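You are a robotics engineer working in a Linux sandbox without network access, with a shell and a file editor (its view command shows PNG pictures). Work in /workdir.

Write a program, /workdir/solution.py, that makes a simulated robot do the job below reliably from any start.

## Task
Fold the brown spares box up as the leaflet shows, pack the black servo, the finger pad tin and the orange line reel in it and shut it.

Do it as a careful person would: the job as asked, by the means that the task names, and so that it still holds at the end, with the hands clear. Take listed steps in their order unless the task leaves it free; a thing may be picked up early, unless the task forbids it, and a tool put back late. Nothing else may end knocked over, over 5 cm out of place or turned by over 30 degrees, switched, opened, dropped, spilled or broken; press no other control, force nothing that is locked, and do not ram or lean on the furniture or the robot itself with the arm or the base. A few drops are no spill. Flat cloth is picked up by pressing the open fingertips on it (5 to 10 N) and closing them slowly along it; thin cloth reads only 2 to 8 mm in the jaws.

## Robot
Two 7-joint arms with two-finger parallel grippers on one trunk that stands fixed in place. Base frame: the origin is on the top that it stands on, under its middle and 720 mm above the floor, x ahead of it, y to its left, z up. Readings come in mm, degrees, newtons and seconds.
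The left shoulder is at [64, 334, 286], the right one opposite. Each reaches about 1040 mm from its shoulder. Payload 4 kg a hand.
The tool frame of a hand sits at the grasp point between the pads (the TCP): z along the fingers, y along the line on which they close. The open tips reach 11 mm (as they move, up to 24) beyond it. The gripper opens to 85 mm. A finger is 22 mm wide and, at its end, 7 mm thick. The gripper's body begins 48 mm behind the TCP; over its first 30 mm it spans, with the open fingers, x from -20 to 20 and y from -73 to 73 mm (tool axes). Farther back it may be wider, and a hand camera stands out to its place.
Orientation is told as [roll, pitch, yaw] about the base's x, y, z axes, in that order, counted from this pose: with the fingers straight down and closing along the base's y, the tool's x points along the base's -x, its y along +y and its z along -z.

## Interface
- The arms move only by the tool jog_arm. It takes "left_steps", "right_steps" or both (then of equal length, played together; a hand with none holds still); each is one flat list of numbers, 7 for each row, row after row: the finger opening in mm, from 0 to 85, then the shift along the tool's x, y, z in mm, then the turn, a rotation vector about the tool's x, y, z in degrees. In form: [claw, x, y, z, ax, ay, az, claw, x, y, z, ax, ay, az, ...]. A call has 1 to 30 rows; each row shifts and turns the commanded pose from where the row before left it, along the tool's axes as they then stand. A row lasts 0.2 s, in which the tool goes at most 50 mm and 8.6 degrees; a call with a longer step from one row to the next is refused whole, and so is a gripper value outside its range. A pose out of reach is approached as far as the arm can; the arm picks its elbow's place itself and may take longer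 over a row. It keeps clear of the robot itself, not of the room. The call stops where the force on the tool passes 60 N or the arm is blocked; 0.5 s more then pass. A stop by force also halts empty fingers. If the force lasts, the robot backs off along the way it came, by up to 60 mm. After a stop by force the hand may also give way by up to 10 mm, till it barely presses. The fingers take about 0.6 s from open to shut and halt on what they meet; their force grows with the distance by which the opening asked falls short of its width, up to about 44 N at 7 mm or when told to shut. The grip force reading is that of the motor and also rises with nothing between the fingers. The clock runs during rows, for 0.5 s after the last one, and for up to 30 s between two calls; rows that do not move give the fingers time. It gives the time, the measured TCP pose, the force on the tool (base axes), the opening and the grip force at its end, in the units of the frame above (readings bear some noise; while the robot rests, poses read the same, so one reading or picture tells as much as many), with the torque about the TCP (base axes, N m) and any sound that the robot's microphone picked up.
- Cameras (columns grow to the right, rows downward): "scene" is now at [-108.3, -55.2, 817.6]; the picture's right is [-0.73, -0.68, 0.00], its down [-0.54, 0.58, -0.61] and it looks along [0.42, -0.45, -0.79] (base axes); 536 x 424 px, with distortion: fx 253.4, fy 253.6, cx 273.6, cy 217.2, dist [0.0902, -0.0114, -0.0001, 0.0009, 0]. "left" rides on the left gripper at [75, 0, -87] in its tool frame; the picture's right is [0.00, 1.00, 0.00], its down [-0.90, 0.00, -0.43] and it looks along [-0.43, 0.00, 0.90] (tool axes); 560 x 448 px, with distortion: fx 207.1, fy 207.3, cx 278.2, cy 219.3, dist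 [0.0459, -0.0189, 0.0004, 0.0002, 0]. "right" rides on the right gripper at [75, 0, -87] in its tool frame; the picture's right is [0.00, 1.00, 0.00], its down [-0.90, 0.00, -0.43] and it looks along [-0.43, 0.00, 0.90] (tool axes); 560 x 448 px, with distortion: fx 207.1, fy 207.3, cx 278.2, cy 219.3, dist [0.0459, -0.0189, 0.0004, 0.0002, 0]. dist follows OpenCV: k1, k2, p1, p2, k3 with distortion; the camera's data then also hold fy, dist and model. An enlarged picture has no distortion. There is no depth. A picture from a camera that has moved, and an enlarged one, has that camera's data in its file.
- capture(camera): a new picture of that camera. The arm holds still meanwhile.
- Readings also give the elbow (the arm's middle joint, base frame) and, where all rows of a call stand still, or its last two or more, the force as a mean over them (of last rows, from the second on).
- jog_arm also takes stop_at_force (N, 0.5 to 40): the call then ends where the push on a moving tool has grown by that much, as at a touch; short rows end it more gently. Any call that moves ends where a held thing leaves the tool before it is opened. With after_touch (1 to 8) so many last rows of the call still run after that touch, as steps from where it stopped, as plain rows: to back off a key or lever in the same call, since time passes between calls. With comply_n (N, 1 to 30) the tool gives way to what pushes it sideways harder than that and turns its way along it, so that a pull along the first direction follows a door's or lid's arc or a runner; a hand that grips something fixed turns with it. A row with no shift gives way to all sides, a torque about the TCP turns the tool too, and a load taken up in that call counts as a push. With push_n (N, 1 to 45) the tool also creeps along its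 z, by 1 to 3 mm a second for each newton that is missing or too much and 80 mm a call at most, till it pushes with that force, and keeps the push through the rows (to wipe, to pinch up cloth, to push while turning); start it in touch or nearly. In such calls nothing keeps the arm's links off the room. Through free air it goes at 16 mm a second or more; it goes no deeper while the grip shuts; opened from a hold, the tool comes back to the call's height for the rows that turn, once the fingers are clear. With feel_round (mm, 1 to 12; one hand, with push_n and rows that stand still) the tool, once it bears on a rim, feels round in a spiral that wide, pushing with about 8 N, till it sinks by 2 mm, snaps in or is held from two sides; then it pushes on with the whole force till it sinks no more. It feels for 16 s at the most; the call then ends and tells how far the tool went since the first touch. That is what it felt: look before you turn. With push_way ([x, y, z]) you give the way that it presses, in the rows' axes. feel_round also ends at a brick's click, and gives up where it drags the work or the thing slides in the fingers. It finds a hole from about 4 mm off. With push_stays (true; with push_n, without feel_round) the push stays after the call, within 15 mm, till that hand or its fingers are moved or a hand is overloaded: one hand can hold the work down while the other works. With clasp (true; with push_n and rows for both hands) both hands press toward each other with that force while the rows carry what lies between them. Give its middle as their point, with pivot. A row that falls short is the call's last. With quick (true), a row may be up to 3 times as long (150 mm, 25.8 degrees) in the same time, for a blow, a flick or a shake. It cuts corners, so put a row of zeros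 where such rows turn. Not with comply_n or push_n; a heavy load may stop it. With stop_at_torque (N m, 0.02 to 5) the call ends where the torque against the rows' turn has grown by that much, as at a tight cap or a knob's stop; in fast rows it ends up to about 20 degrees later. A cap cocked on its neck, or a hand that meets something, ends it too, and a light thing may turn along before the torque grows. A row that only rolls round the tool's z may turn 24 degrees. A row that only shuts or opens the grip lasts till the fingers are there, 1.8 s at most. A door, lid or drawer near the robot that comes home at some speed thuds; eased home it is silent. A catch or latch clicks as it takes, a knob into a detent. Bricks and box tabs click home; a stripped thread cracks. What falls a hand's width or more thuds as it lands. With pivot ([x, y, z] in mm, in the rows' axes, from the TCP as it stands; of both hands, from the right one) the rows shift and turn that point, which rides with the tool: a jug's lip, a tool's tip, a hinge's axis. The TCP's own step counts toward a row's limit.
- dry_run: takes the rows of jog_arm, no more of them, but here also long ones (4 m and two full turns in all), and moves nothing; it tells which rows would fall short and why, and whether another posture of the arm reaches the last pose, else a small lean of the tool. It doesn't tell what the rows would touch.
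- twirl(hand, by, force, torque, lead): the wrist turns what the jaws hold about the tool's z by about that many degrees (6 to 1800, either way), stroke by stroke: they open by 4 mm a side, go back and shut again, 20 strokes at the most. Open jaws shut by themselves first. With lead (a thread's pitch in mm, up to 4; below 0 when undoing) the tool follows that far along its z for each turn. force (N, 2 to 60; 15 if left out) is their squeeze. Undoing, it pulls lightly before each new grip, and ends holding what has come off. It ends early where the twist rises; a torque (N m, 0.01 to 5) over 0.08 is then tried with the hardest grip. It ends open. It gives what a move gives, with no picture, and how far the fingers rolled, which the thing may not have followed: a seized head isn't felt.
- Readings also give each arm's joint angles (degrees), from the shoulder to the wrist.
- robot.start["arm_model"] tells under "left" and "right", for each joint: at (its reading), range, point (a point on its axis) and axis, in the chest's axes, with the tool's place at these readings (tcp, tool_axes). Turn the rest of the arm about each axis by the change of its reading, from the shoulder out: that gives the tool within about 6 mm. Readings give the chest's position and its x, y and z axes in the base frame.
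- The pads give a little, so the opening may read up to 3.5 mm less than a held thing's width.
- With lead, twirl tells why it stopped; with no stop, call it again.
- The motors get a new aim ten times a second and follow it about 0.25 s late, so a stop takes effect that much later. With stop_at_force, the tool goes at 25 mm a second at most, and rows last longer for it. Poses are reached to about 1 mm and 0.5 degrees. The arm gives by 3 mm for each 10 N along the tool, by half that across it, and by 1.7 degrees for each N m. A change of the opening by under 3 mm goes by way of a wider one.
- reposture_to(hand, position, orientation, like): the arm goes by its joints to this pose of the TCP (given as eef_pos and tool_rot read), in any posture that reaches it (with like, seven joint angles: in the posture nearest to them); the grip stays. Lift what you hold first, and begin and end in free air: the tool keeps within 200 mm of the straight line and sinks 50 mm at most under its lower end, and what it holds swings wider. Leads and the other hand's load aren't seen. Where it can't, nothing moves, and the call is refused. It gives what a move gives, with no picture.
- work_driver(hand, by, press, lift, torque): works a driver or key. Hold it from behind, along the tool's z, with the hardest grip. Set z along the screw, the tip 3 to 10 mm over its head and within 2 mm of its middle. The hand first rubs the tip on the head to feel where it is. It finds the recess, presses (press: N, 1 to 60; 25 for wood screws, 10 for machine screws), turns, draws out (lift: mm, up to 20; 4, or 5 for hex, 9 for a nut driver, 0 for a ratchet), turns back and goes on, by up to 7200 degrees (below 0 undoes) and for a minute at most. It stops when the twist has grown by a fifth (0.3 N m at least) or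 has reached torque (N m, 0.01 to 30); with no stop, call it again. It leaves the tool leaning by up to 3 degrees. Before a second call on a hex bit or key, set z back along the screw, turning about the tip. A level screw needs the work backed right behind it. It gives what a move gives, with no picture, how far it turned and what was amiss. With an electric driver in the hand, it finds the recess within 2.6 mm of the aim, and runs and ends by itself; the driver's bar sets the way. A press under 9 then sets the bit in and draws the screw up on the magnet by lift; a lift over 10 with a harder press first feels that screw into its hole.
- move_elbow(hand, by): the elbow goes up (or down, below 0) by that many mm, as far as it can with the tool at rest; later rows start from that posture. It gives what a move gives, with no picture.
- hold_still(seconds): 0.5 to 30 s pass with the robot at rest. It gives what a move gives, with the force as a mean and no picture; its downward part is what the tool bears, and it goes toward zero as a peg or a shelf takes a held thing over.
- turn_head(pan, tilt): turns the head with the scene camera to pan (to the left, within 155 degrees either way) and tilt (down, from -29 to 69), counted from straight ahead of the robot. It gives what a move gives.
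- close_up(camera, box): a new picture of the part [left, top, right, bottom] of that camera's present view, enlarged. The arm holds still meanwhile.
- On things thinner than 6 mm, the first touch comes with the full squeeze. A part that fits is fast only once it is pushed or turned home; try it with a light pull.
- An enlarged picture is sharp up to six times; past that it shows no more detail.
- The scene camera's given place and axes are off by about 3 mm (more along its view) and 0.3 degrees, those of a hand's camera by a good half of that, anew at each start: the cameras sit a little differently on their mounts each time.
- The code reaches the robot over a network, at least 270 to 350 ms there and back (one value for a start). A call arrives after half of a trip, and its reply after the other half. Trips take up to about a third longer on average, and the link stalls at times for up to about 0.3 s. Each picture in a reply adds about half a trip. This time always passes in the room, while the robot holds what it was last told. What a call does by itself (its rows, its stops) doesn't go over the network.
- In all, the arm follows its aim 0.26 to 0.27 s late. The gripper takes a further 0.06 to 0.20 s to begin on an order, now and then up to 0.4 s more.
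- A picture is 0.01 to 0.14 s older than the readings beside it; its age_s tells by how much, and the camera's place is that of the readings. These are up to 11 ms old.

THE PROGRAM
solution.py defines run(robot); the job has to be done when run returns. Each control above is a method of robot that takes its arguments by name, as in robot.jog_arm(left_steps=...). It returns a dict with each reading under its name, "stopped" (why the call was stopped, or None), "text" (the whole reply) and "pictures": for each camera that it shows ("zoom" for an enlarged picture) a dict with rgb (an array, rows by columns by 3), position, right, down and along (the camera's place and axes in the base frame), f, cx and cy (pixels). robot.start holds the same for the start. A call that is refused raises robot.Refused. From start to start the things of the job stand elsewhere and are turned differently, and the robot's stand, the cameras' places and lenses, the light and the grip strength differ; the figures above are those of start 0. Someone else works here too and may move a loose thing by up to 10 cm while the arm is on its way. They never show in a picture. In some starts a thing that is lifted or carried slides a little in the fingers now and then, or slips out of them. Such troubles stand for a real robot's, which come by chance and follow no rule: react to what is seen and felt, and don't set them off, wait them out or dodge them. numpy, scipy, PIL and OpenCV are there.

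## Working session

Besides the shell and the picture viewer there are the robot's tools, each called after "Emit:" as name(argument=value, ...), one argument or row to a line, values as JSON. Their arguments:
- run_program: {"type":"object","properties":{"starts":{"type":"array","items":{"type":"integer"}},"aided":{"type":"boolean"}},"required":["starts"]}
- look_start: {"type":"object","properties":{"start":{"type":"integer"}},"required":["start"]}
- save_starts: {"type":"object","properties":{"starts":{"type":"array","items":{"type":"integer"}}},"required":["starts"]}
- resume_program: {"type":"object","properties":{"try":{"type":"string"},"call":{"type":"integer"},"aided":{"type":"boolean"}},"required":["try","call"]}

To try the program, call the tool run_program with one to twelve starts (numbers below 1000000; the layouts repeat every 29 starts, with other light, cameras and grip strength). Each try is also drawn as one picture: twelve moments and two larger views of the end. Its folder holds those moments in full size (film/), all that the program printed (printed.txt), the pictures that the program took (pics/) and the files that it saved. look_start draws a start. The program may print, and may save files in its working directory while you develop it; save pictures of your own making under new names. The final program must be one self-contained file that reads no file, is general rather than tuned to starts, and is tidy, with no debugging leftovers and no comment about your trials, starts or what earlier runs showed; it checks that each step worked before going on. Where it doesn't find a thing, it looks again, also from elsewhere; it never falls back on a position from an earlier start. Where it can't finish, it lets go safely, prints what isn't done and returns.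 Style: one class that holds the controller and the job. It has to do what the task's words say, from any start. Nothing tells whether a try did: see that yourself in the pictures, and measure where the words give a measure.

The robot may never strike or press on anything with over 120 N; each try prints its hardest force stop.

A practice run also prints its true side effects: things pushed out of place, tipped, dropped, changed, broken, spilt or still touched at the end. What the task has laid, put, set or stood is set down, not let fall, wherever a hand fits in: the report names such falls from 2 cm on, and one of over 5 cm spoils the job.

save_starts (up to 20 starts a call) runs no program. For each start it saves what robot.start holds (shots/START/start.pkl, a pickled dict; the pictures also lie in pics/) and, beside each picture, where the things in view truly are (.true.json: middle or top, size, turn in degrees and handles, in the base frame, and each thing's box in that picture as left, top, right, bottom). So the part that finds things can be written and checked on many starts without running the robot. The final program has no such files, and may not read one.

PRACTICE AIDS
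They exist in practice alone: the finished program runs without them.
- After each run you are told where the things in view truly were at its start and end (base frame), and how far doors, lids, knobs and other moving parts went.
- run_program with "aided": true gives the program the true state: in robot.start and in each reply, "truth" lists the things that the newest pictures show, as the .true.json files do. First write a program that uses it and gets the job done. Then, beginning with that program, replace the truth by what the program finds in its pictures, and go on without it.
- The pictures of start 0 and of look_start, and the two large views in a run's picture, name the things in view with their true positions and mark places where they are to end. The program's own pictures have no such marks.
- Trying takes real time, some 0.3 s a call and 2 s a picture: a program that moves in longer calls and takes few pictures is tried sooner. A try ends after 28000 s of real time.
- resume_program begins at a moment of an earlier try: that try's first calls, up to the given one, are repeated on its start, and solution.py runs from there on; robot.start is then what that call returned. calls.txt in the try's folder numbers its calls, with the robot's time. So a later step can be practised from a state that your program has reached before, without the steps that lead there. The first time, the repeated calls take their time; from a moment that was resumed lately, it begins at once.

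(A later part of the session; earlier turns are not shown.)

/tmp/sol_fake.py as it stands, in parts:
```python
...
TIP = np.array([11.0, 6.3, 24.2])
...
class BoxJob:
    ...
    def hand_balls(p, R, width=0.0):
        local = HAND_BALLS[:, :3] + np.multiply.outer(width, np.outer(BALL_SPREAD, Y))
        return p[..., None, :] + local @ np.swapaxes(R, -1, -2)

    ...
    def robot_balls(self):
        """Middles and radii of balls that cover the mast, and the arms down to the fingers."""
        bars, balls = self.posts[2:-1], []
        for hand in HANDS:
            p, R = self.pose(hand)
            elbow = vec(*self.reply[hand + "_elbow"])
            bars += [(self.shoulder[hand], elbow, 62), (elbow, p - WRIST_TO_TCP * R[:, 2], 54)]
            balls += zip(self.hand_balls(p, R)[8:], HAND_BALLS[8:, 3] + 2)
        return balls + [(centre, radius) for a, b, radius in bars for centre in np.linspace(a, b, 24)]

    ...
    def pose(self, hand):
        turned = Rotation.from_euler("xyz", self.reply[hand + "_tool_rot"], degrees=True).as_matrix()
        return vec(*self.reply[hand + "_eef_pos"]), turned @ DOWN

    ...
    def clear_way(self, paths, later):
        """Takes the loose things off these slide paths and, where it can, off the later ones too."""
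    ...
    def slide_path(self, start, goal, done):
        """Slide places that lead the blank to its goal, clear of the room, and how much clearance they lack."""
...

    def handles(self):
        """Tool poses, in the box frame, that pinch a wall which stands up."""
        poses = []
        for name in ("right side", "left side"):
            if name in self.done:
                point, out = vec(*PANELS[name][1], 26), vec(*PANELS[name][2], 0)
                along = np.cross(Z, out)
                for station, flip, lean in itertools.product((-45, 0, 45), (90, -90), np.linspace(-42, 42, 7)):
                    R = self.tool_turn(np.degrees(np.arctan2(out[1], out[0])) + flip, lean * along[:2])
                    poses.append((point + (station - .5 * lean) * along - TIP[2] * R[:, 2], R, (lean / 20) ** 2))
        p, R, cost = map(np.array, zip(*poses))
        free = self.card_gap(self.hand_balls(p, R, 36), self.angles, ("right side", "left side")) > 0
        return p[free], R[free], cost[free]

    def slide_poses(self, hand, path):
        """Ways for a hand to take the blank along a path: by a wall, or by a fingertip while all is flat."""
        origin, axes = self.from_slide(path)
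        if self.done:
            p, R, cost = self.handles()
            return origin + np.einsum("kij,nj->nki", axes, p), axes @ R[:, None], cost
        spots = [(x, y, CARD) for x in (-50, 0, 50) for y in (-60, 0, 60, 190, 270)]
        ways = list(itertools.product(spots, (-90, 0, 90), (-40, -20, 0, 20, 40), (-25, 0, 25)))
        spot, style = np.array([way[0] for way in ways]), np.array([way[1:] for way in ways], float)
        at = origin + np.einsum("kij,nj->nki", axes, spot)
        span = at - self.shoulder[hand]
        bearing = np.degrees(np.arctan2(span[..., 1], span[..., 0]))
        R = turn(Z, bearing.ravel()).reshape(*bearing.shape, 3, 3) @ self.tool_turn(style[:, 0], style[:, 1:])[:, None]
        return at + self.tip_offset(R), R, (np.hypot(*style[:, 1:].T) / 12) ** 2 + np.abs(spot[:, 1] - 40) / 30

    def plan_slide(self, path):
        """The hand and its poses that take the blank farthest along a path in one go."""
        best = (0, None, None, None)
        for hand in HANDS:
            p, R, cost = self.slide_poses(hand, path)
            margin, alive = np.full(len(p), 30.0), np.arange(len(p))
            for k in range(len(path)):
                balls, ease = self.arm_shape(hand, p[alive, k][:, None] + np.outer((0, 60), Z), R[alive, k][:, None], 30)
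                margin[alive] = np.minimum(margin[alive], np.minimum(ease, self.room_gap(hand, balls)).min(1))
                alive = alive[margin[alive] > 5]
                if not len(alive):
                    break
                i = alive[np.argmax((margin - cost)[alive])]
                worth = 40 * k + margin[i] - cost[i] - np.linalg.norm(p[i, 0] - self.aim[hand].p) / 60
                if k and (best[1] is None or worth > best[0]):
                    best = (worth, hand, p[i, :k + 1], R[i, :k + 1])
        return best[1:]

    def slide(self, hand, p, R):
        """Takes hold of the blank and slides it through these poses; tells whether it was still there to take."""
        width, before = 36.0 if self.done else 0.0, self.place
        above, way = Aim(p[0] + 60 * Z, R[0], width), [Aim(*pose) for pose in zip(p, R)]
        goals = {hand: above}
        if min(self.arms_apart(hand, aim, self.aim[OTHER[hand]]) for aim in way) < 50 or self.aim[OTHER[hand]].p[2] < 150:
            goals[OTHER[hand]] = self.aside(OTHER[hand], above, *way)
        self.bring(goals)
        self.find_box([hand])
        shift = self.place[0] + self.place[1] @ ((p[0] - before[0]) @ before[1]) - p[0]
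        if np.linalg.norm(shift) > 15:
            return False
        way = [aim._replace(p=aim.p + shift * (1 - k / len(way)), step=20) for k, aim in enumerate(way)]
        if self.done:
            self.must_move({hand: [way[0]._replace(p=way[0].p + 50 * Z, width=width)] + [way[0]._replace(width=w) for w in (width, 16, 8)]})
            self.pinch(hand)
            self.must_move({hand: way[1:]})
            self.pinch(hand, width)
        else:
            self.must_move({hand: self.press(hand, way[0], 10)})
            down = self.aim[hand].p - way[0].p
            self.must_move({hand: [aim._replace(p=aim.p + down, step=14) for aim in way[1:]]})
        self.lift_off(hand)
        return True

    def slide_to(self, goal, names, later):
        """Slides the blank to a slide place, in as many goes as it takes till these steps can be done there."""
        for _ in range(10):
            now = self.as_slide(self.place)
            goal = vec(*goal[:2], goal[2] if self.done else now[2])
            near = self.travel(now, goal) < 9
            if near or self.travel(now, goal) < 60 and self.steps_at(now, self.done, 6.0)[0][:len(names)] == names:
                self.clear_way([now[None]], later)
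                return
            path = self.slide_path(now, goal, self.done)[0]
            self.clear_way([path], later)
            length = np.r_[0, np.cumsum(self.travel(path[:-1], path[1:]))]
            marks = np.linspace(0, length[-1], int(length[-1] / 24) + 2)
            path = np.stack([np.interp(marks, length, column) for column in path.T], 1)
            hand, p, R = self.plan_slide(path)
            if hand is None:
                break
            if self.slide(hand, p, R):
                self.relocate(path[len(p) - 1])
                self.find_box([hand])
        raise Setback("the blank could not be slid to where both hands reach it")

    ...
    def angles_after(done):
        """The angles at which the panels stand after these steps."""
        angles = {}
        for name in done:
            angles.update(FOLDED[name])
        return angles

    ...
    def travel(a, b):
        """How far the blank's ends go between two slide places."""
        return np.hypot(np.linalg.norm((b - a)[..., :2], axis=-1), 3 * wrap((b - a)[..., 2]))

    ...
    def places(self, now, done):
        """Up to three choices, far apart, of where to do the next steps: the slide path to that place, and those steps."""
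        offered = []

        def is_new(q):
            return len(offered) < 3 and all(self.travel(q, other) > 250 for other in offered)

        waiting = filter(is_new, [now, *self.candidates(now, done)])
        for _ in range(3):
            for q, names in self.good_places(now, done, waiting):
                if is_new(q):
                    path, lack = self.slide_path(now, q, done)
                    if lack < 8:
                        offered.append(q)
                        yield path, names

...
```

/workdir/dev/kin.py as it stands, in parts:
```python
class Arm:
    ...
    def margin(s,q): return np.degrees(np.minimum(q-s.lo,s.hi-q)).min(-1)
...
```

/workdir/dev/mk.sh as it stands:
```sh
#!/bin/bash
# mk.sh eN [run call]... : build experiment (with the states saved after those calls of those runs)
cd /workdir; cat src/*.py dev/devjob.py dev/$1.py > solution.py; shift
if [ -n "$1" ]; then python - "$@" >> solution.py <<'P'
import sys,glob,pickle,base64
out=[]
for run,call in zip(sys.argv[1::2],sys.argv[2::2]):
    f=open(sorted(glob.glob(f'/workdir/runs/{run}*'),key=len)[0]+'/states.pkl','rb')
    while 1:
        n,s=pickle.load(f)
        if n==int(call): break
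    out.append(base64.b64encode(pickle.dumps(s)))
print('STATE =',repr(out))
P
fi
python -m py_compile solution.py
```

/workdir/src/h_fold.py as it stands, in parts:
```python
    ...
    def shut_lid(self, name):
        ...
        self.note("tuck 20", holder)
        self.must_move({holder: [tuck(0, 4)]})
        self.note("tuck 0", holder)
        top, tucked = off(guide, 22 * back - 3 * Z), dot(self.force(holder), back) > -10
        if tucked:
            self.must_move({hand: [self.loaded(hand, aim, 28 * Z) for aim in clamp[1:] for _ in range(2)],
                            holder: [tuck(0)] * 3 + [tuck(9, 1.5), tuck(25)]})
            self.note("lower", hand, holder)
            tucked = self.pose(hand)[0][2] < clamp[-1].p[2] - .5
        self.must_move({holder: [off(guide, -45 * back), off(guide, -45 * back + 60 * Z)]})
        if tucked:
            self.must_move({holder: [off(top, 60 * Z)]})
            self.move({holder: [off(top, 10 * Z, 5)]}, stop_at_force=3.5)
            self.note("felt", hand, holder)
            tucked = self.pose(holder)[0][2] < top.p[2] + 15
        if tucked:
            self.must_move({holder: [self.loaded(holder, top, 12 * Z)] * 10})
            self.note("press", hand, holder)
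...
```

```bash
cd /workdir; python - <<'E'
import sys; sys.path.insert(0,'dev'); from ed import sub
sub('src/h_fold.py','''            tucked = self.pose(hand)[0][2] < clamp[-1].p[2] - .5
''','''            p, R = self.pose(hand)
            tucked = p[2] + TIP[2] * R[2, 2] < 53.7
''')
sub('src/g_drag.py','''    def handles(self):
        """Tool poses, in the box frame, that pinch a wall which stands up."""''','''    def spaced(self, path):
        """A slide path in even, short stretches."""
        length = np.r_[0, np.cumsum(self.travel(path[:-1], path[1:]))]
        marks = np.linspace(0, length[-1], int(length[-1] / 24) + 2)
        return np.stack([np.interp(marks, length, column) for column in path.T], 1)

    def handles(self, done):
        """Tool poses, in the box frame, that pinch a wall which stands up after these steps."""''',
'''            if name in self.done:
                point''','''            if name in done:
                point''','self.hand_balls(p, R, 36), self.angles, ("right side"','self.hand_balls(p, R, 36), self.angles_after(done), ("right side"',
'def slide_poses(self, hand, path):','def slide_poses(self, hand, path, done):','''        if self.done:
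            p, R, cost = self.handles()''','''        if done:
            p, R, cost = self.handles(done)''',
'''    def plan_slide(self, path):
        """The hand and its poses that take the blank farthest along a path in one go."""''','''    def plan_slide(self, path, done, least):
        """The hand and its poses that take the blank farthest along a path in one go, with at least that clearance."""''',
'self.slide_poses(hand, path)','self.slide_poses(hand, path, done)','alive[margin[alive] > 5]','alive[margin[alive] > least]',
'''    def slide(self, hand, p, R):''','''    def can_slide(self, path, done):
        """Whether the hands, taking turns, get the blank to the end of a path."""
        path = self.spaced(path)
        for _ in range(5):
            if self.travel(path[0], path[-1]) < 9:
                return True
            hand, p, _ = self.plan_slide(path, done, 9)
            if hand is None:
                break
            path = path[len(p) - 1:]
        return False

    def slide(self, hand, p, R):''',
'''            path = self.slide_path(now, goal, self.done)[0]
            self.clear_way([path], later)
            length = np.r_[0, np.cumsum(self.travel(path[:-1], path[1:]))]
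            marks = np.linspace(0, length[-1], int(length[-1] / 24) + 2)
            path = np.stack([np.interp(marks, length, column) for column in path.T], 1)
            hand, p, R = self.plan_slide(path)
''','''            path = self.spaced(self.slide_path(now, goal, self.done)[0])
            self.clear_way([path], later)
            hand, p, R = self.plan_slide(path, self.done, 3)
''')
sub('src/g_place.py','if lack < 8:','if lack < 8 and self.can_slide(path, done):')
E
bash dev/mk.sh e21; cp solution.py /tmp/sol_fake.py; rm -f /tmp/fake*/plan.pkl; (timeout 575 bash /tmp/allfake.sh "[3,7,11,15,0,1,9,13,22,25,26,2,4,6]" "[5,8,10,12,14,16,17,18,19,20,21,23,24,27,28]" | cut -c1-60 | paste - - -)
```

```text
== 3 end 699.3000000000006 ['lid'] setbacks 0	== 7 end 531.9000000000005 ['lid'] setbacks 0	== 11 end 539.9000000000007 ['lid'] setbacks 0
== 15 end 574.5000000000008 ['lid'] setbacks 0	== 0 end 518.2000000000003 ['lid'] setbacks 0	== 1 end 548.0000000000007 ['lid'] setbacks 0
== 9 end 593.5000000000008 ['lid'] setbacks 0	== 13 end 612.0000000000009 ['lid'] setbacks 0	== 22 end 501.7000000000005 ['lid'] setbacks 0
== 25 end 620.1000000000007 ['lid'] setbacks 0	== 26 end 552.8000000000006 ['lid'] setbacks 0	== 2 end 549.9000000000008 ['lid'] setbacks 0
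== 4 end 542.6000000000007 ['lid'] setbacks 0	== 6 end 534.7000000000006 ['lid'] setbacks 0	== 5 end 636.7000000000008 ['lid'] setbacks 0
== 8 end 562.7000000000006 ['lid'] setbacks 0	== 10 end 529.9000000000005 ['lid'] setbacks 0	== 12 end 504.0000000000005 ['lid'] setbacks 0
== 14 end 539.8000000000005 ['lid'] setbacks 0	== 16 end 514.4000000000001 ['lid'] setbacks 0	== 17 end 586.5000000000009 ['lid'] setbacks 0
== 18 end 527.6000000000004 ['lid'] setbacks 0	== 19 end 529.2000000000003 ['lid'] setbacks 0	== 20 end 534.1000000000006 ['lid'] setbacks 0
== 21 end 635.2000000000004 ['lid'] setbacks 0	== 23 end 531.1000000000005 ['lid'] setbacks 0	== 24 end 558.4000000000007 ['lid'] setbacks 0
== 27 end 525.1000000000005 ['lid'] setbacks 0	== 28 end 537.4000000000004 ['lid'] setbacks 0	
```

```bash
cd /workdir; bash dev/mk.sh e20; cp -r src old/src_067
```

```text
(no output)
```

Emit:
run_program(
  starts=[3,4,6,5,7,8,11,12,14,16,18,19],
  aided=true,
)

```text
start 3: the program ran to its end; ended at 930 s after 398 calls; force stops 0; side effects: none; picture: runs/067_start3/film.png
truly, at the start (base frame, mm): brown spares box middle [233.0, 197.0, 2.0], turned -5.0 degrees; black servo middle [169.0, -198.0, 10.0], turned 165.0 degrees; brown spares box inside top [233.0, 199.0, 3.0], turned -5.0 degrees; finger pad tin middle [261.0, -74.0, 10.0], turned -125.0 degrees; orange line reel middle [399.0, -44.0, 10.0], turned 27.0 degrees; leaflet middle [490.0, 226.0, 133.0], turned -90.0 degrees; brown spares box right lid wing middle [359.0, 428.0, 2.0], turned to 0.0 degrees (shut 90.0, open 0.0); brown spares box right back ear middle [358.0, 308.0, 2.0], turned to 0.0 degrees (shut 90.0, open 0.0); brown spares box right front ear middle [338.0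, 65.0, 2.0], turned to -0.0 degrees (shut 90.0, open 0.0); brown spares box right side middle [348.0, 187.0, 2.0], turned to 0.0 degrees (shut 90.0, open 0.0); brown spares box lid middle [253.0, 434.0, 2.0], turned to 0.0 degrees (shut 90.0, open 0.0); brown spares box back wall middle [243.0, 318.0, 2.0], turned to -0.0 degrees (shut 90.0, open 0.0); brown spares box inner wall middle [218.0, 21.0, 2.0], turned to 0.0 degrees (shut 90.0, open 0.0); brown spares box lid flap middle [262.0, 545.0, 2.0], turned to 0.0 degrees (shut 90.0, open 0.0); brown spares box wall top middle [220.0, 49.0, 2.0], turned to -0.0 degrees (shut 90.0, open 0.0); brown spares box front wall middle [223.0, 76.0, 2.0], turned to -0.0 degrees (shut 90.0, open 0.0)
truly, at the end (base frame, mm): brown spares box wall top middle [383.0, -311.0, 51.0], turned to 90.2 degrees (shut 90.0, open 0.0); leaflet middle [490.0, 226.0, 133.0], turned -90.0 degrees; brown spares box front wall middle [384.0, -314.0, 26.0], turned to 89.4 degrees (shut 90.0, open 0.0); brown spares box inner wall middle [381.0, -308.0, 26.0], turned to 88.9 degrees (shut 90.0, open 0.0); brown spares box lid flap middle [380.0, -303.0, 27.0], turned to 86.1 degrees (shut 90.0, open 0.0); brown spares box right side middle [440.0, -193.0, 26.0], turned to 89.7 degrees (shut 90.0, open 0.0); brown spares box lid middle [351.0, -216.0, 49.0], turned to 93.5 degrees (shut 90.0, open 0.0); brown spares box left lid wing middle [272.0, -245.0, 30.0], turned to 100.5 degrees (shut 90.0, open 0.0); brown spares box left side middle [266.0, -252.0, 26.0], turned to 89.4 degrees (shut 90.0, open 0.0); brown spares box back wall middle [322.0, -130.0, 26.0], turned to 87.5 degrees (shut 90.0, open 0.0)
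truly, parts that move: brown spares box right lid wing turns from 90 (shut) to 0 (open) degrees: 0 at the start, 0 to 172 on the way, 97.6 at the end; brown spares box right back ear turns from 90 (shut) to 0 (open) degrees: 0 at the start, -72.7 to 147.9 on the way, 89.4 at the end; brown spares box right front ear turns from 90 (shut) to 0 (open) degrees: -0 at the start, -65.8 to 156 on the way, 89.6 at the end; brown spares box right side turns from 90 (shut) to 0 (open) degrees: 0 at the start, 0 to 159.3 on the way, 89.7 at the end; brown spares box lid turns from 90 (shut) to 0 (open) degrees: 0 at the start, -7 to 93.5 on the way, 93.5 at the end; brown spares box back wall turns from 90 (shut) to 0 (open) degrees: -0 at the start, -0.3 to 90.5 on the way, 87.5 at the end; brown spares box inner wall turns from 90 (shut) to 0 (open) degrees: 0 at the start, 0 to 108.8 on the way, 88.9 at the end; brown spares box lid flap turns from 90 (shut) to 0 (open) degrees: 0 at the start, 0 to 110.7 on the way, 86.1 at the end
end 929.9 ['lid'] setbacks 0.8

start 4: the program ran to its end; ended at 678 s after 292 calls; force stops 0; side effects: none; picture: runs/067_start4/film.png
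truly, at the start (base frame, mm): brown spares box middle [312.0, -425.0, 2.0], turned 18.0 degrees; black servo middle [511.0, -378.0, 10.0], turned -103.0 degrees; brown spares box inside top [312.0, -424.0, 3.0], turned 18.0 degrees; finger pad tin middle [494.0, -666.0, 10.0], turned 139.0 degrees; orange line reel middle [563.0, -531.0, 10.0], turned 55.0 degrees; leaflet middle [422.0, -25.0, 133.0], turned -34.0 degrees; brown spares box right lid wing middle [337.0, -164.0, 2.0], turned to 0.0 degrees (shut 90.0, open 0.0); brown spares box left front ear middle [241.0, -578.0, 2.0], turned to -0.0 degrees (shut 90.0, open 0.0); brown spares box lid flap middle [202.0, -94.0, 2.0], turned to 0.0 degrees (shut 90.0, open 0.0); brown spares box inner wall middle [368.0, -593.0, 2.0], turned to 0.0 degrees (shut 90.0, open 0.0); brown spares box lid middle [237.0, -200.0, 2.0], turned to 0.0 degrees (shut 90.0, open 0.0); brown spares box wall top middle [359.0, -567.0, 2.0], turned to -0.0 degrees (shut 90.0, open 0.0); brown spares box front wall middle [350.0, -540.0, 2.0], turned to -0.0 degrees (shut 90.0, open 0.0); brown spares box right back ear middle [384.0, -274.0, 2.0], turned to 0.0 degrees (shut 90.0, open 0.0); brown spares box left side middle [202.0, -462.0, 2.0], turned to 0.0 degrees (shut 90.0, open 0.0); brown spares box back wall middle [274.0, -310.0, 2.0], turned to -0.0 degrees (shut 90.0, open 0.0)
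truly, at the end (base frame, mm): brown spares box middle [495.0, -360.0, 2.0], turned 67.0 degrees; leaflet middle [422.0, -25.0, 133.0], turned -34.0 degrees; brown spares box left side middle [459.0, -444.0, 26.0], turned to 89.6 degrees (shut 90.0, open 0.0); brown spares box left lid wing middle [458.0, -436.0, 28.0], turned to 96.2 degrees (shut 90.0, open 0.0); brown spares box lid middle [489.0, -357.0, 48.0], turned to 94.3 degrees (shut 90.0, open 0.0); brown spares box wall top middle [581.0, -397.0, 51.0], turned to 88.5 degrees (shut 90.0, open 0.0); brown spares box lid flap middle [574.0, -394.0, 24.0], turned to 85.4 degrees (shut 90.0, open 0.0); brown spares box inner wall middle [578.0, -395.0, 27.0], turned to 90.7 degrees (shut 90.0, open 0.0); brown spares box front wall middle [584.0, -398.0, 26.0], turned to 89.4 degrees (shut 90.0, open 0.0); brown spares box back wall middle [406.0, -322.0, 26.0], turned to 87.6 degrees (shut 90.0, open 0.0)
truly, parts that move: brown spares box right lid wing turns from 90 (shut) to 0 (open) degrees: 0 at the start, 0 to 172 on the way, 99 at the end; brown spares box left front ear turns from 90 (shut) to 0 (open) degrees: -0 at the start, -78 to 163 on the way, 89.6 at the end; brown spares box lid flap turns from 90 (shut) to 0 (open) degrees: 0 at the start, 0 to 110.6 on the way, 85.4 at the end; brown spares box inner wall turns from 90 (shut) to 0 (open) degrees: 0 at the start, 0 to 110.1 on the way, 90.7 at the end; brown spares box lid turns from 90 (shut) to 0 (open) degrees: 0 at the start, -3.8 to 94.3 on the way, 94.3 at the end; brown spares box wall top turns from 90 (shut) to 0 (open) degrees: -0 at the start, -0 to 96.6 on the way, 88.5 at the end; brown spares box front wall turns from 90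 (shut) to 0 (open) degrees: -0 at the start, -0 to 90.8 on the way, 89.4 at the end; brown spares box right back ear turns from 90 (shut) to 0 (open) degrees: 0 at the start, -77.4 to 148.8 on the way, 89.4 at the end
end 677.7 ['lid'] setbacks 0

start 6: the program ran to its end; ended at 687 s after 293 calls; force stops 0; side effects: none; picture: runs/067_start6/film.png
truly, at the start (base frame, mm): brown spares box middle [262.0, -264.0, 2.0], turned 71.0 degrees; black servo middle [549.0, -523.0, 10.0], turned -80.0 degrees; brown spares box inside top [260.0, -263.0, 3.0], turned 71.0 degrees; finger pad tin middle [384.0, -461.0, 10.0], turned -135.0 degrees; orange line reel middle [608.0, -432.0, 10.0], turned -154.0 degrees; leaflet middle [325.0, 44.0, 133.0], turned -43.0 degrees; brown spares box right side middle [299.0, -154.0, 2.0], turned to 0.0 degrees (shut 90.0, open 0.0); brown spares box right front ear middle [415.0, -193.0, 2.0], turned to -0.0 degrees (shut 90.0, open 0.0); brown spares box right back ear middle [185.0, -115.0, 2.0], turned to 0.0 degrees (shut 90.0, open 0.0); brown spares box front wall middle [377.0, -303.0, 2.0], turned to -0.0 degrees (shut 90.0, open 0.0); brown spares box wall top middle [403.0, -312.0, 2.0], turned to -0.0 degrees (shut 90.0, open 0.0); brown spares box back wall middle [147.0, -225.0, 2.0], turned to -0.0 degrees (shut 90.0, open 0.0); brown spares box right lid wing middle [69.0, -86.0, 2.0], turned to 0.0 degrees (shut 90.0, open 0.0)
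truly, at the end (base frame, mm): brown spares box middle [495.0, -312.0, 2.0], turned 79.0 degrees; leaflet middle [325.0, 44.0, 133.0], turned -43.0 degrees; brown spares box left side middle [478.0, -402.0, 26.0], turned to 89.6 degrees (shut 90.0, open 0.0); brown spares box left lid wing middle [475.0, -394.0, 28.0], turned to 98.3 degrees (shut 90.0, open 0.0); brown spares box back wall middle [399.0, -294.0, 26.0], turned to 87.6 degrees (shut 90.0, open 0.0); brown spares box lid middle [489.0, -311.0, 47.0], turned to 94.5 degrees (shut 90.0, open 0.0); brown spares box right back ear middle [416.0, -232.0, 26.0], turned to 89.4 degrees (shut 90.0, open 0.0); brown spares box wall top middle [587.0, -330.0, 51.0], turned to 87.3 degrees (shut 90.0, open 0.0); brown spares box inner wall middle [584.0, -329.0, 27.0], turned to 91.9 degrees (shut 90.0, open 0.0); brown spares box front wall middle [591.0, -330.0, 26.0], turned to 89.4 degrees (shut 90.0, open 0.0); brown spares box right side middle [512.0, -222.0, 26.0], turned to 89.6 degrees (shut 90.0, open 0.0)
truly, parts that move: brown spares box right side turns from 90 (shut) to 0 (open) degrees: 0 at the start, 0 to 159.5 on the way, 89.6 at the end; brown spares box right front ear turns from 90 (shut) to 0 (open) degrees: -0 at the start, -73.1 to 159.6 on the way, 89.6 at the end; brown spares box right back ear turns from 90 (shut) to 0 (open) degrees: 0 at the start, -67.1 to 150 on the way, 89.4 at the end; brown spares box front wall turns from 90 (shut) to 0 (open) degrees: -0 at the start, -0.1 to 90.9 on the way, 89.4 at the end; brown spares box wall top turns from 90 (shut) to 0 (open) degrees: -0 at the start, -0 to 96 on the way, 87.3 at the end; brown spares box back wall turns from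 90 (shut) to 0 (open) degrees: -0 at the start, -1.2 to 90.5 on the way, 87.6 at the end; brown spares box right lid wing turns from 90 (shut) to 0 (open) degrees: 0 at the start, 0 to 172 on the way, 98.6 at the end; brown spares box left front ear turns from 90 (shut) to 0 (open) degrees: -0 at the start, -78.9 to 150.5 on the way, 89.6 at the end
end 686.4 ['lid'] setbacks 0

start 5: the program ran to its end; ended at 791 s after 331 calls; force stops 0; side effects: none; picture: runs/067_start5/film.png
truly, at the start (base frame, mm): brown spares box middle [186.0, 62.0, 2.0], turned -17.0 degrees; black servo middle [193.0, -233.0, 10.0], turned 95.0 degrees; brown spares box inside top [187.0, 64.0, 3.0], turned -17.0 degrees; finger pad tin middle [16.0, -152.0, 10.0], turned 132.0 degrees; orange line reel middle [351.0, -109.0, 10.0], turned -1.0 degrees; leaflet middle [498.0, 222.0, 133.0], turned -95.0 degrees; brown spares box right back ear middle [333.0, 143.0, 2.0], turned to 0.0 degrees (shut 90.0, open 0.0); brown spares box right side middle [297.0, 28.0, 2.0], turned to 0.0 degrees (shut 90.0, open 0.0); brown spares box right lid wing middle [359.0, 260.0, 2.0], turned to 0.0 degrees (shut 90.0, open 0.0); brown spares box back wall middle [222.0, 178.0, 2.0], turned to -0.0 degrees (shut 90.0, open 0.0); brown spares box right front ear middle [261.0, -89.0, 2.0], turned to -0.0 degrees (shut 90.0, open 0.0); brown spares box lid middle [257.0, 289.0, 2.0], turned to 0.0 degrees (shut 90.0, open 0.0)
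truly, at the end (base frame, mm): brown spares box middle [353.0, -230.0, 2.0], turned 17.0 degrees; brown spares box wall top middle [381.0, -320.0, 51.0], turned to 87.6 degrees (shut 90.0, open 0.0); leaflet middle [498.0, 222.0, 133.0], turned -95.0 degrees; brown spares box front wall middle [382.0, -323.0, 26.0], turned to 89.4 degrees (shut 90.0, open 0.0); brown spares box inner wall middle [380.0, -316.0, 27.0], turned to 91.5 degrees (shut 90.0, open 0.0); brown spares box lid flap middle [378.0, -312.0, 27.0], turned to 86.1 degrees (shut 90.0, open 0.0); brown spares box right side middle [441.0, -203.0, 26.0], turned to 89.8 degrees (shut 90.0, open 0.0); brown spares box right lid wing middle [433.0, -201.0, 30.0], turned to 97.8 degrees (shut 90.0, open 0.0); brown spares box lid middle [351.0, -224.0, 49.0], turned to 93.6 degrees (shut 90.0, open 0.0); brown spares box left lid wing middle [272.0, -251.0, 30.0], turned to 99.5 degrees (shut 90.0, open 0.0); brown spares box left side middle [266.0, -258.0, 26.0], turned to 89.4 degrees (shut 90.0, open 0.0); brown spares box back wall middle [324.0, -137.0, 26.0], turned to 87.5 degrees (shut 90.0, open 0.0)
truly, parts that move: brown spares box right back ear turns from 90 (shut) to 0 (open) degrees: 0 at the start, -78.3 to 153.7 on the way, 89.4 at the end; brown spares box right side turns from 90 (shut) to 0 (open) degrees: 0 at the start, -0.1 to 161.2 on the way, 89.8 at the end; brown spares box right lid wing turns from 90 (shut) to 0 (open) degrees: 0 at the start, 0 to 172 on the way, 97.8 at the end; brown spares box back wall turns from 90 (shut) to 0 (open) degrees: -0 at the start, -0.8 to 90.5 on the way, 87.5 at the end; brown spares box right front ear turns from 90 (shut) to 0 (open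) degrees: -0 at the start, -78.3 to 162.2 on the way, 89.6 at the end; brown spares box lid turns from 90 (shut) to 0 (open) degrees: 0 at the start, -0.4 to 93.6 on the way, 93.6 at the end; brown spares box inner wall turns from 90 (shut) to 0 (open) degrees: 0 at the start, 0 to 108.2 on the way, 91.5 at the end; brown spares box wall top turns from 90 (shut) to 0 (open) degrees: -0 at the start, -0 to 97.4 on the way, 87.6 at the end
end 791.2 ['lid'] setbacks 0

start 7: the program ran to its end; ended at 680 s after 297 calls; force stops 0; side effects: none; picture: runs/067_start7/film.png
truly, at the start (base frame, mm): brown spares box middle [319.0, -390.0, 2.0], turned 40.0 degrees; black servo middle [434.0, -639.0, 10.0], turned 124.0 degrees; brown spares box inside top [318.0, -389.0, 3.0], turned 40.0 degrees; finger pad tin middle [557.0, -625.0, 10.0], turned 148.0 degrees; orange line reel middle [558.0, -497.0, 10.0], turned 91.0 degrees; leaflet middle [448.0, -14.0, 133.0], turned -51.0 degrees; brown spares box right front ear middle [487.0, -410.0, 2.0], turned to -0.0 degrees (shut 90.0, open 0.0); brown spares box right side middle [408.0, -316.0, 2.0], turned to 0.0 degrees (shut 90.0, open 0.0); brown spares box front wall middle [397.0, -483.0, 2.0], turned to -0.0 degrees (shut 90.0, open 0.0); brown spares box wall top middle [415.0, -505.0, 2.0], turned to -0.0 degrees (shut 90.0, open 0.0); brown spares box inner wall middle [432.0, -526.0, 2.0], turned to 0.0 degrees (shut 90.0, open 0.0); brown spares box right back ear middle [331.0, -223.0, 2.0], turned to 0.0 degrees (shut 90.0, open 0.0); brown spares box right lid wing middle [247.0, -137.0, 2.0], turned to 0.0 degrees (shut 90.0, open 0.0); brown spares box back wall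 middle [242.0, -297.0, 2.0], turned to -0.0 degrees (shut 90.0, open 0.0); brown spares box left front ear middle [309.0, -559.0, 2.0], turned to -0.0 degrees (shut 90.0, open 0.0); brown spares box left side middle [230.0, -465.0, 2.0], turned to 0.0 degrees (shut 90.0, open 0.0)
truly, at the end (base frame, mm): leaflet middle [448.0, -14.0, 133.0], turned -51.0 degrees; brown spares box left side middle [402.0, -438.0, 26.0], turned to 89.6 degrees (shut 90.0, open 0.0); brown spares box lid middle [440.0, -354.0, 47.0], turned to 94.5 degrees (shut 90.0, open 0.0); brown spares box wall top middle [528.0, -403.0, 51.0], turned to 89.4 degrees (shut 90.0, open 0.0); brown spares box back wall middle [360.0, -311.0, 26.0], turned to 87.6 degrees (shut 90.0, open 0.0); brown spares box inner wall middle [524.0, -401.0, 27.0], turned to 89.8 degrees (shut 90.0, open 0.0)
truly, parts that move: brown spares box right front ear turns from 90 (shut) to 0 (open) degrees: -0 at the start, -77.8 to 151.5 on the way, 89.6 at the end; brown spares box right side turns from 90 (shut) to 0 (open) degrees: 0 at the start, 0 to 161 on the way, 89.6 at the end; brown spares box front wall turns from 90 (shut) to 0 (open) degrees: -0 at the start, -0 to 90.8 on the way, 89.4 at the end; brown spares box wall top turns from 90 (shut) to 0 (open) degrees: -0 at the start, -0 to 96.5 on the way, 89.4 at the end; brown spares box inner wall turns from 90 (shut) to 0 (open) degrees: 0 at the start, 0 to 108.8 on the way, 89.8 at the end; brown spares box right back ear turns from 90 (shut) to 0 (open) degrees: 0 at the start, -77.8 to 149 on the way, 89.5 at the end; brown spares box right lid wing turns from 90 (shut) to 0 (open) degrees: 0 at the start, 0 to 172 on the way, 98.4 at the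 end; brown spares box back wall turns from 90 (shut) to 0 (open) degrees: -0 at the start, -0.8 to 90.5 on the way, 87.6 at the end
end 680.0 ['lid'] setbacks 0

start 8: the program ran to its end; ended at 775 s after 335 calls; force stops 0; side effects: none; picture: runs/067_start8/film.png
truly, at the start (base frame, mm): brown spares box middle [261.0, 147.0, 2.0], turned 4.0 degrees; black servo middle [186.0, -198.0, 10.0], turned -17.0 degrees; brown spares box inside top [261.0, 149.0, 3.0], turned 4.0 degrees; finger pad tin middle [185.0, -110.0, 10.0], turned -99.0 degrees; orange line reel middle [323.0, -158.0, 10.0], turned -28.0 degrees; leaflet middle [517.0, 153.0, 133.0], turned -87.0 degrees; brown spares box right side middle [377.0, 156.0, 2.0], turned to 0.0 degrees (shut 90.0, open 0.0); brown spares box right back ear middle [368.0, 276.0, 2.0], turned to 0.0 degrees (shut 90.0, open 0.0); brown spares box right front ear middle [386.0, 34.0, 2.0], turned to -0.0 degrees (shut 90.0, open 0.0); brown spares box back wall middle [252.0, 268.0, 2.0], turned to -0.0 degrees (shut 90.0, open 0.0); brown spares box front wall middle [270.0, 26.0, 2.0], turned to -0.0 degrees (shut 90.0, open 0.0); brown spares box right lid wing middle [349.0, 395.0, 2.0], turned to 0.0 degrees (shut 90.0, open 0.0); brown spares box wall top middle [272.0, -1.0, 2.0], turned to -0.0 degrees (shut 90.0, open 0.0); brown spares box inner wall middle [275.0, -29.0, 2.0], turned to 0.0 degrees (shut 90.0, open 0.0); brown spares box lid middle [244.0, 384.0, 2.0], turned to 0.0 degrees (shut 90.0, open 0.0); brown spares box left side middle [146.0, 139.0, 2.0], turned to 0.0 degrees (shut 90.0, open 0.0)
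truly, at the end (base frame, mm): brown spares box wall top middle [445.0, -321.0, 51.0], turned to 87.8 degrees (shut 90.0, open 0.0); brown spares box front wall middle [447.0, -324.0, 26.0], turned to 89.4 degrees (shut 90.0, open 0.0); brown spares box inner wall middle [443.0, -318.0, 27.0], turned to 91.3 degrees (shut 90.0, open 0.0); brown spares box lid flap middle [440.0, -314.0, 26.0], turned to 85.8 degrees (shut 90.0, open 0.0); leaflet middle [517.0, 153.0, 133.0], turned -87.0 degrees; brown spares box lid middle [388.0, -238.0, 48.0], turned to 94.0 degrees (shut 90.0, open 0.0); brown spares box left side middle [316.0, -296.0, 26.0], turned to 89.5 degrees (shut 90.0, open 0.0); brown spares box left lid wing middle [320.0, -289.0, 29.0], turned to 98.1 degrees (shut 90.0, open 0.0); brown spares box right lid wing middle [459.0, -192.0, 29.0], turned to 96.2 degrees (shut 90.0, open 0.0); brown spares box right side middle [467.0, -192.0, 26.0], turned to 89.5 degrees (shut 90.0, open 0.0); brown spares box back wall middle [336.0, -164.0, 26.0], turned to 87.6 degrees (shut 90.0, open 0.0)
truly, parts that move: brown spares box right side turns from 90 (shut) to 0 (open) degrees: 0 at the start, 0 to 161 on the way, 89.5 at the end; brown spares box right back ear turns from 90 (shut) to 0 (open) degrees: 0 at the start, -77.8 to 148.2 on the way, 89.5 at the end; brown spares box right front ear turns from 90 (shut) to 0 (open) degrees: -0 at the start, -77.8 to 151.4 on the way, 89.6 at the end; brown spares box back wall turns from 90 (shut) to 0 (open) degrees: -0 at the start, -0.2 to 90.5 on the way, 87.6 at the end; brown spares box front wall turns from 90 (shut) to 0 (open) degrees: -0 at the start, -0.1 to 91 on the way, 89.4 at the end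; brown spares box right lid wing turns from 90 (shut) to 0 (open) degrees: 0 at the start, 0 to 172 on the way, 96.2 at the end; brown spares box wall top turns from 90 (shut) to 0 (open) degrees: -0 at the start, -0 to 96.9 on the way, 87.8 at the end; brown spares box inner wall turns from 90 (shut) to 0 (open) degrees: 0 at the start, 0 to 107.2 on the way, 91.3 at the end
end 774.4 ['lid'] setbacks 0

start 11: the program ran to its end; ended at 748 s after 331 calls; force stops 0; side effects: none; picture: runs/067_start11/film.png
truly, at the start (base frame, mm): brown spares box middle [191.0, -216.0, 2.0], turned 29.0 degrees; black servo middle [322.0, -484.0, 10.0], turned -30.0 degrees; brown spares box inside top [190.0, -215.0, 3.0], turned 29.0 degrees; finger pad tin middle [361.0, -575.0, 10.0], turned -83.0 degrees; orange line reel middle [578.0, -392.0, 10.0], turned 74.0 degrees; leaflet middle [397.0, 43.0, 133.0], turned -41.0 degrees; brown spares box right side middle [292.0, -159.0, 2.0], turned to 0.0 degrees (shut 90.0, open 0.0); brown spares box right back ear middle [233.0, -54.0, 2.0], turned to 0.0 degrees (shut 90.0, open 0.0); brown spares box right front ear middle [352.0, -266.0, 2.0], turned to -0.0 degrees (shut 90.0, open 0.0); brown spares box right lid wing middle [165.0, 46.0, 2.0], turned to 0.0 degrees (shut 90.0, open 0.0); brown spares box back wall middle [131.0, -110.0, 2.0], turned to -0.0 degrees (shut 90.0, open 0.0); brown spares box front wall middle [250.0, -322.0, 2.0], turned to -0.0 degrees (shut 90.0, open 0.0); brown spares box wall top middle [264.0, -346.0, 2.0], turned to -0.0 degrees (shut 90.0, open 0.0)
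truly, at the end (base frame, mm): brown spares box middle [496.0, -359.0, 2.0], turned 68.0 degrees; leaflet middle [397.0, 43.0, 133.0], turned -41.0 degrees; brown spares box left side middle [461.0, -443.0, 26.0], turned to 89.5 degrees (shut 90.0, open 0.0); brown spares box left lid wing middle [460.0, -435.0, 28.0], turned to 98.0 degrees (shut 90.0, open 0.0); brown spares box lid middle [489.0, -356.0, 48.0], turned to 94.2 degrees (shut 90.0, open 0.0); brown spares box wall top middle [583.0, -394.0, 51.0], turned to 87.4 degrees (shut 90.0, open 0.0); brown spares box back wall middle [406.0, -322.0, 26.0], turned to 87.6 degrees (shut 90.0, open 0.0); brown spares box lid flap middle [575.0, -391.0, 25.0], turned to 85.5 degrees (shut 90.0, open 0.0); brown spares box inner wall middle [579.0, -392.0, 27.0], turned to 91.8 degrees (shut 90.0, open 0.0); brown spares box front wall middle [586.0, -395.0, 26.0], turned to 89.4 degrees (shut 90.0, open 0.0); brown spares box right lid wing middle [524.0, -279.0, 28.0], turned to 98.6 degrees (shut 90.0, open 0.0); brown spares box right side middle [531.0, -274.0, 26.0], turned to 89.5 degrees (shut 90.0, open 0.0)
truly, parts that move: brown spares box right side turns from 90 (shut) to 0 (open) degrees: 0 at the start, 0 to 161.1 on the way, 89.5 at the end; brown spares box right back ear turns from 90 (shut) to 0 (open) degrees: 0 at the start, -78.2 to 147.9 on the way, 89.4 at the end; brown spares box right front ear turns from 90 (shut) to 0 (open) degrees: -0 at the start, -78.2 to 152.4 on the way, 89.6 at the end; brown spares box right lid wing turns from 90 (shut) to 0 (open) degrees: 0 at the start, 0 to 172 on the way, 98.6 at the end; brown spares box back wall turns from 90 (shut) to 0 (open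) degrees: -0 at the start, -0.2 to 90.5 on the way, 87.6 at the end; brown spares box front wall turns from 90 (shut) to 0 (open) degrees: -0 at the start, -0 to 90.8 on the way, 89.4 at the end; brown spares box wall top turns from 90 (shut) to 0 (open) degrees: -0 at the start, -0.1 to 96.8 on the way, 87.4 at the end; brown spares box inner wall turns from 90 (shut) to 0 (open) degrees: 0 at the start, 0 to 107.9 on the way, 91.8 at the end
end 747.6 ['lid'] setbacks 0

start 12: the program ran to its end; ended at 738 s after 344 calls; force stops 0; side effects: none; picture: runs/067_start12/film.png
truly, at the start (base frame, mm): brown spares box middle [212.0, -213.0, 2.0], turned 75.0 degrees; black servo middle [286.0, -540.0, 10.0], turned 23.0 degrees; brown spares box inside top [210.0, -212.0, 3.0], turned 75.0 degrees; finger pad tin middle [467.0, -590.0, 10.0], turned 155.0 degrees; orange line reel middle [436.0, -430.0, 10.0], turned 165.0 degrees; leaflet middle [433.0, 35.0, 133.0], turned -43.0 degrees; brown spares box inner wall middle [382.0, -259.0, 2.0], turned to 0.0 degrees (shut 90.0, open 0.0); brown spares box wall top middle [356.0, -252.0, 2.0], turned to -0.0 degrees (shut 90.0, open 0.0); brown spares box front wall middle [329.0, -244.0, 2.0], turned to -0.0 degrees (shut 90.0, open 0.0); brown spares box left front ear middle [299.0, -357.0, 2.0], turned to -0.0 degrees (shut 90.0, open 0.0); brown spares box right front ear middle [360.0, -133.0, 2.0], turned to -0.0 degrees (shut 90.0, open 0.0); brown spares box left side middle [181.0, -325.0, 2.0], turned to 0.0 degrees (shut 90.0, open 0.0); brown spares box right side middle [242.0, -100.0, 2.0], turned to 0.0 degrees (shut 90.0, open 0.0)
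truly, at the end (base frame, mm): brown spares box middle [500.0, -327.0, 2.0], turned 78.0 degrees; leaflet middle [433.0, 35.0, 133.0], turned -43.0 degrees; brown spares box left side middle [481.0, -417.0, 26.0], turned to 89.6 degrees (shut 90.0, open 0.0); brown spares box lid middle [493.0, -325.0, 48.0], turned to 94.2 degrees (shut 90.0, open 0.0); brown spares box right back ear middle [421.0, -245.0, 26.0], turned to 89.5 degrees (shut 90.0, open 0.0); brown spares box back wall middle [404.0, -307.0, 26.0], turned to 87.6 degrees (shut 90.0, open 0.0); brown spares box wall top middle [591.0, -346.0, 51.0], turned to 87.5 degrees (shut 90.0, open 0.0); brown spares box inner wall middle [588.0, -345.0, 27.0], turned to 91.7 degrees (shut 90.0, open 0.0); brown spares box front wall middle [595.0, -347.0, 26.0], turned to 89.4 degrees (shut 90.0, open 0.0)
truly, parts that move: brown spares box inner wall turns from 90 (shut) to 0 (open) degrees: 0 at the start, 0 to 109.8 on the way, 91.7 at the end; brown spares box wall top turns from 90 (shut) to 0 (open) degrees: -0 at the start, -0 to 96.8 on the way, 87.5 at the end; brown spares box front wall turns from 90 (shut) to 0 (open) degrees: -0 at the start, -0 to 91 on the way, 89.4 at the end; brown spares box left front ear turns from 90 (shut) to 0 (open) degrees: -0 at the start, -68.2 to 151.3 on the way, 89.6 at the end; brown spares box right front ear turns from 90 (shut) to 0 (open) degrees: -0 at the start, -77.9 to 150.4 on the way, 89.6 at the end; brown spares box left side turns from 90 (shut) to 0 (open) degrees: 0 at the start, 0 to 159.4 on the way, 89.6 at the end; brown spares box right side turns from 90 (shut) to 0 (open) degrees: 0 at the start, 0 to 161 on the way, 89.6 at the end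; brown spares box left back ear turns from 90 (shut) to 0 (open) degrees: 0 at the start, -72.9 to 150.8 on the way, 89.5 at the end
end 738.3 ['lid'] setbacks 2.4

start 14: the program ran to its end; ended at 689 s after 304 calls; force stops 0; side effects: none; picture: runs/067_start14/film.png
truly, at the start (base frame, mm): brown spares box middle [296.0, -409.0, 2.0], turned 15.0 degrees; black servo middle [473.0, -679.0, 10.0], turned -162.0 degrees; brown spares box inside top [295.0, -407.0, 3.0], turned 15.0 degrees; finger pad tin middle [517.0, -510.0, 10.0], turned 157.0 degrees; orange line reel middle [667.0, -415.0, 10.0], turned -84.0 degrees; brown spares box right side middle [408.0, -378.0, 2.0], turned to 0.0 degrees (shut 90.0, open 0.0); leaflet middle [423.0, -12.0, 133.0], turned -54.0 degrees; brown spares box right back ear middle [375.0, -261.0, 2.0], turned to 0.0 degrees (shut 90.0, open 0.0); brown spares box right front ear middle [440.0, -496.0, 2.0], turned to -0.0 degrees (shut 90.0, open 0.0); brown spares box back wall middle [263.0, -292.0, 2.0], turned to -0.0 degrees (shut 90.0, open 0.0); brown spares box right lid wing middle [334.0, -148.0, 2.0], turned to 0.0 degrees (shut 90.0, open 0.0); brown spares box front wall middle [328.0, -526.0, 2.0], turned to -0.0 degrees (shut 90.0, open 0.0); brown spares box wall top middle [335.0, -552.0, 2.0], turned to -0.0 degrees (shut 90.0, open 0.0); brown spares box inner wall middle [342.0, -579.0, 2.0], turned to 0.0 degrees (shut 90.0, open 0.0); brown spares box lid middle [233.0, -180.0, 2.0], turned to 0.0 degrees (shut 90.0, open 0.0); brown spares box left side middle [184.0, -439.0, 2.0], turned to 0.0 degrees (shut 90.0, open 0.0)
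truly, at the end (base frame, mm): leaflet middle [423.0, -12.0, 133.0], turned -54.0 degrees; brown spares box left side middle [412.0, -466.0, 26.0], turned to 89.5 degrees (shut 90.0, open 0.0); brown spares box lid middle [450.0, -383.0, 48.0], turned to 94.2 degrees (shut 90.0, open 0.0); brown spares box back wall middle [371.0, -338.0, 26.0], turned to 87.6 degrees (shut 90.0, open 0.0); brown spares box wall top middle [538.0, -432.0, 51.0], turned to 86.5 degrees (shut 90.0, open 0.0); brown spares box inner wall middle [535.0, -430.0, 27.0], turned to 92.6 degrees (shut 90.0, open 0.0)
truly, parts that move: brown spares box right side turns from 90 (shut) to 0 (open) degrees: 0 at the start, -0.1 to 159.3 on the way, 89.5 at the end; brown spares box right back ear turns from 90 (shut) to 0 (open) degrees: 0 at the start, -66.3 to 149 on the way, 89.4 at the end; brown spares box right front ear turns from 90 (shut) to 0 (open) degrees: -0 at the start, -72.4 to 150.1 on the way, 89.6 at the end; brown spares box back wall turns from 90 (shut) to 0 (open) degrees: -0 at the start, -1.2 to 90.5 on the way, 87.6 at the end; brown spares box right lid wing turns from 90 (shut) to 0 (open) degrees: 0 at the start, 0 to 172 on the way, 98.6 at the end; brown spares box front wall turns from 90 (shut) to 0 (open) degrees: -0 at the start, -0.1 to 91.1 on the way, 89.4 at the end; brown spares box wall top turns from 90 (shut) to 0 (open) degrees: -0 at the start, -0 to 96.2 on the way, 86.5 at the end; brown spares box inner wall turns from 90 (shut) to 0 (open) degrees: 0 at the start, 0 to 108.8 on the way, 92.6 at the end
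end 688.4 ['lid'] setbacks 0.4

start 16: the program ran to its end; ended at 798 s after 338 calls; force stops 2, the hardest at 60 N; side effects: none; picture: runs/067_start16/film.png
truly, at the start (base frame, mm): brown spares box middle [200.0, 107.0, 2.0], turned -9.0 degrees; black servo middle [229.0, -231.0, 10.0], turned -113.0 degrees; brown spares box inside top [200.0, 108.0, 3.0], turned -9.0 degrees; finger pad tin middle [404.0, -256.0, 10.0], turned 76.0 degrees; orange line reel middle [218.0, -333.0, 10.0], turned -145.0 degrees; leaflet middle [510.0, 97.0, 133.0], turned -86.0 degrees; brown spares box right side middle [315.0, 88.0, 2.0], turned to 0.0 degrees (shut 90.0, open 0.0); brown spares box right front ear middle [295.0, -33.0, 2.0], turned to -0.0 degrees (shut 90.0, open 0.0); brown spares box right back ear middle [334.0, 208.0, 2.0], turned to 0.0 degrees (shut 90.0, open 0.0)
truly, at the end (base frame, mm): brown spares box middle [238.0, 247.0, 2.0], turned -18.0 degrees; brown spares box back wall middle [268.0, 339.0, 26.0], turned to 89.9 degrees (shut 90.0, open 0.0); leaflet middle [510.0, 97.0, 133.0], turned -86.0 degrees; brown spares box lid middle [240.0, 252.0, 48.0], turned to 91.9 degrees (shut 90.0, open 0.0); brown spares box right side middle [325.0, 218.0, 26.0], turned to 89.4 degrees (shut 90.0, open 0.0); tape roll middle [616.0, 600.0, 562.0], turned -90.0 degrees
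truly, parts that move: brown spares box right side turns from 90 (shut) to 0 (open) degrees: 0 at the start, -0.1 to 161 on the way, 89.4 at the end; brown spares box right front ear turns from 90 (shut) to 0 (open) degrees: -0 at the start, -77.7 to 157 on the way, 89.6 at the end; brown spares box right back ear turns from 90 (shut) to 0 (open) degrees: 0 at the start, -77.7 to 149.2 on the way, 89.6 at the end; brown spares box back wall turns from 90 (shut) to 0 (open) degrees: -0 at the start, -0.4 to 90.5 on the way, 89.9 at the end; brown spares box left side turns from 90 (shut) to 0 (open) degrees: 0 at the start, 0 to 161.2 on the way, 89.4 at the end; brown spares box left back ear turns from 90 (shut) to 0 (open) degrees: 0 at the start, -78.5 to 152.4 on the way, 89.6 at the end; brown spares box front wall turns from 90 (shut) to 0 (open) degrees: -0 at the start, -0.1 to 90.8 on the way, 89.4 at the end; brown spares box lid turns from 90 (shut) to 0 (open) degrees: 0 at the start, -2.4 to 91.9 on the way, 91.9 at the end
end 797.4 ['lid'] setbacks 2

start 18: the program ran to its end; ended at 720 s after 314 calls; force stops 0; side effects: none; picture: runs/067_start18/film.png
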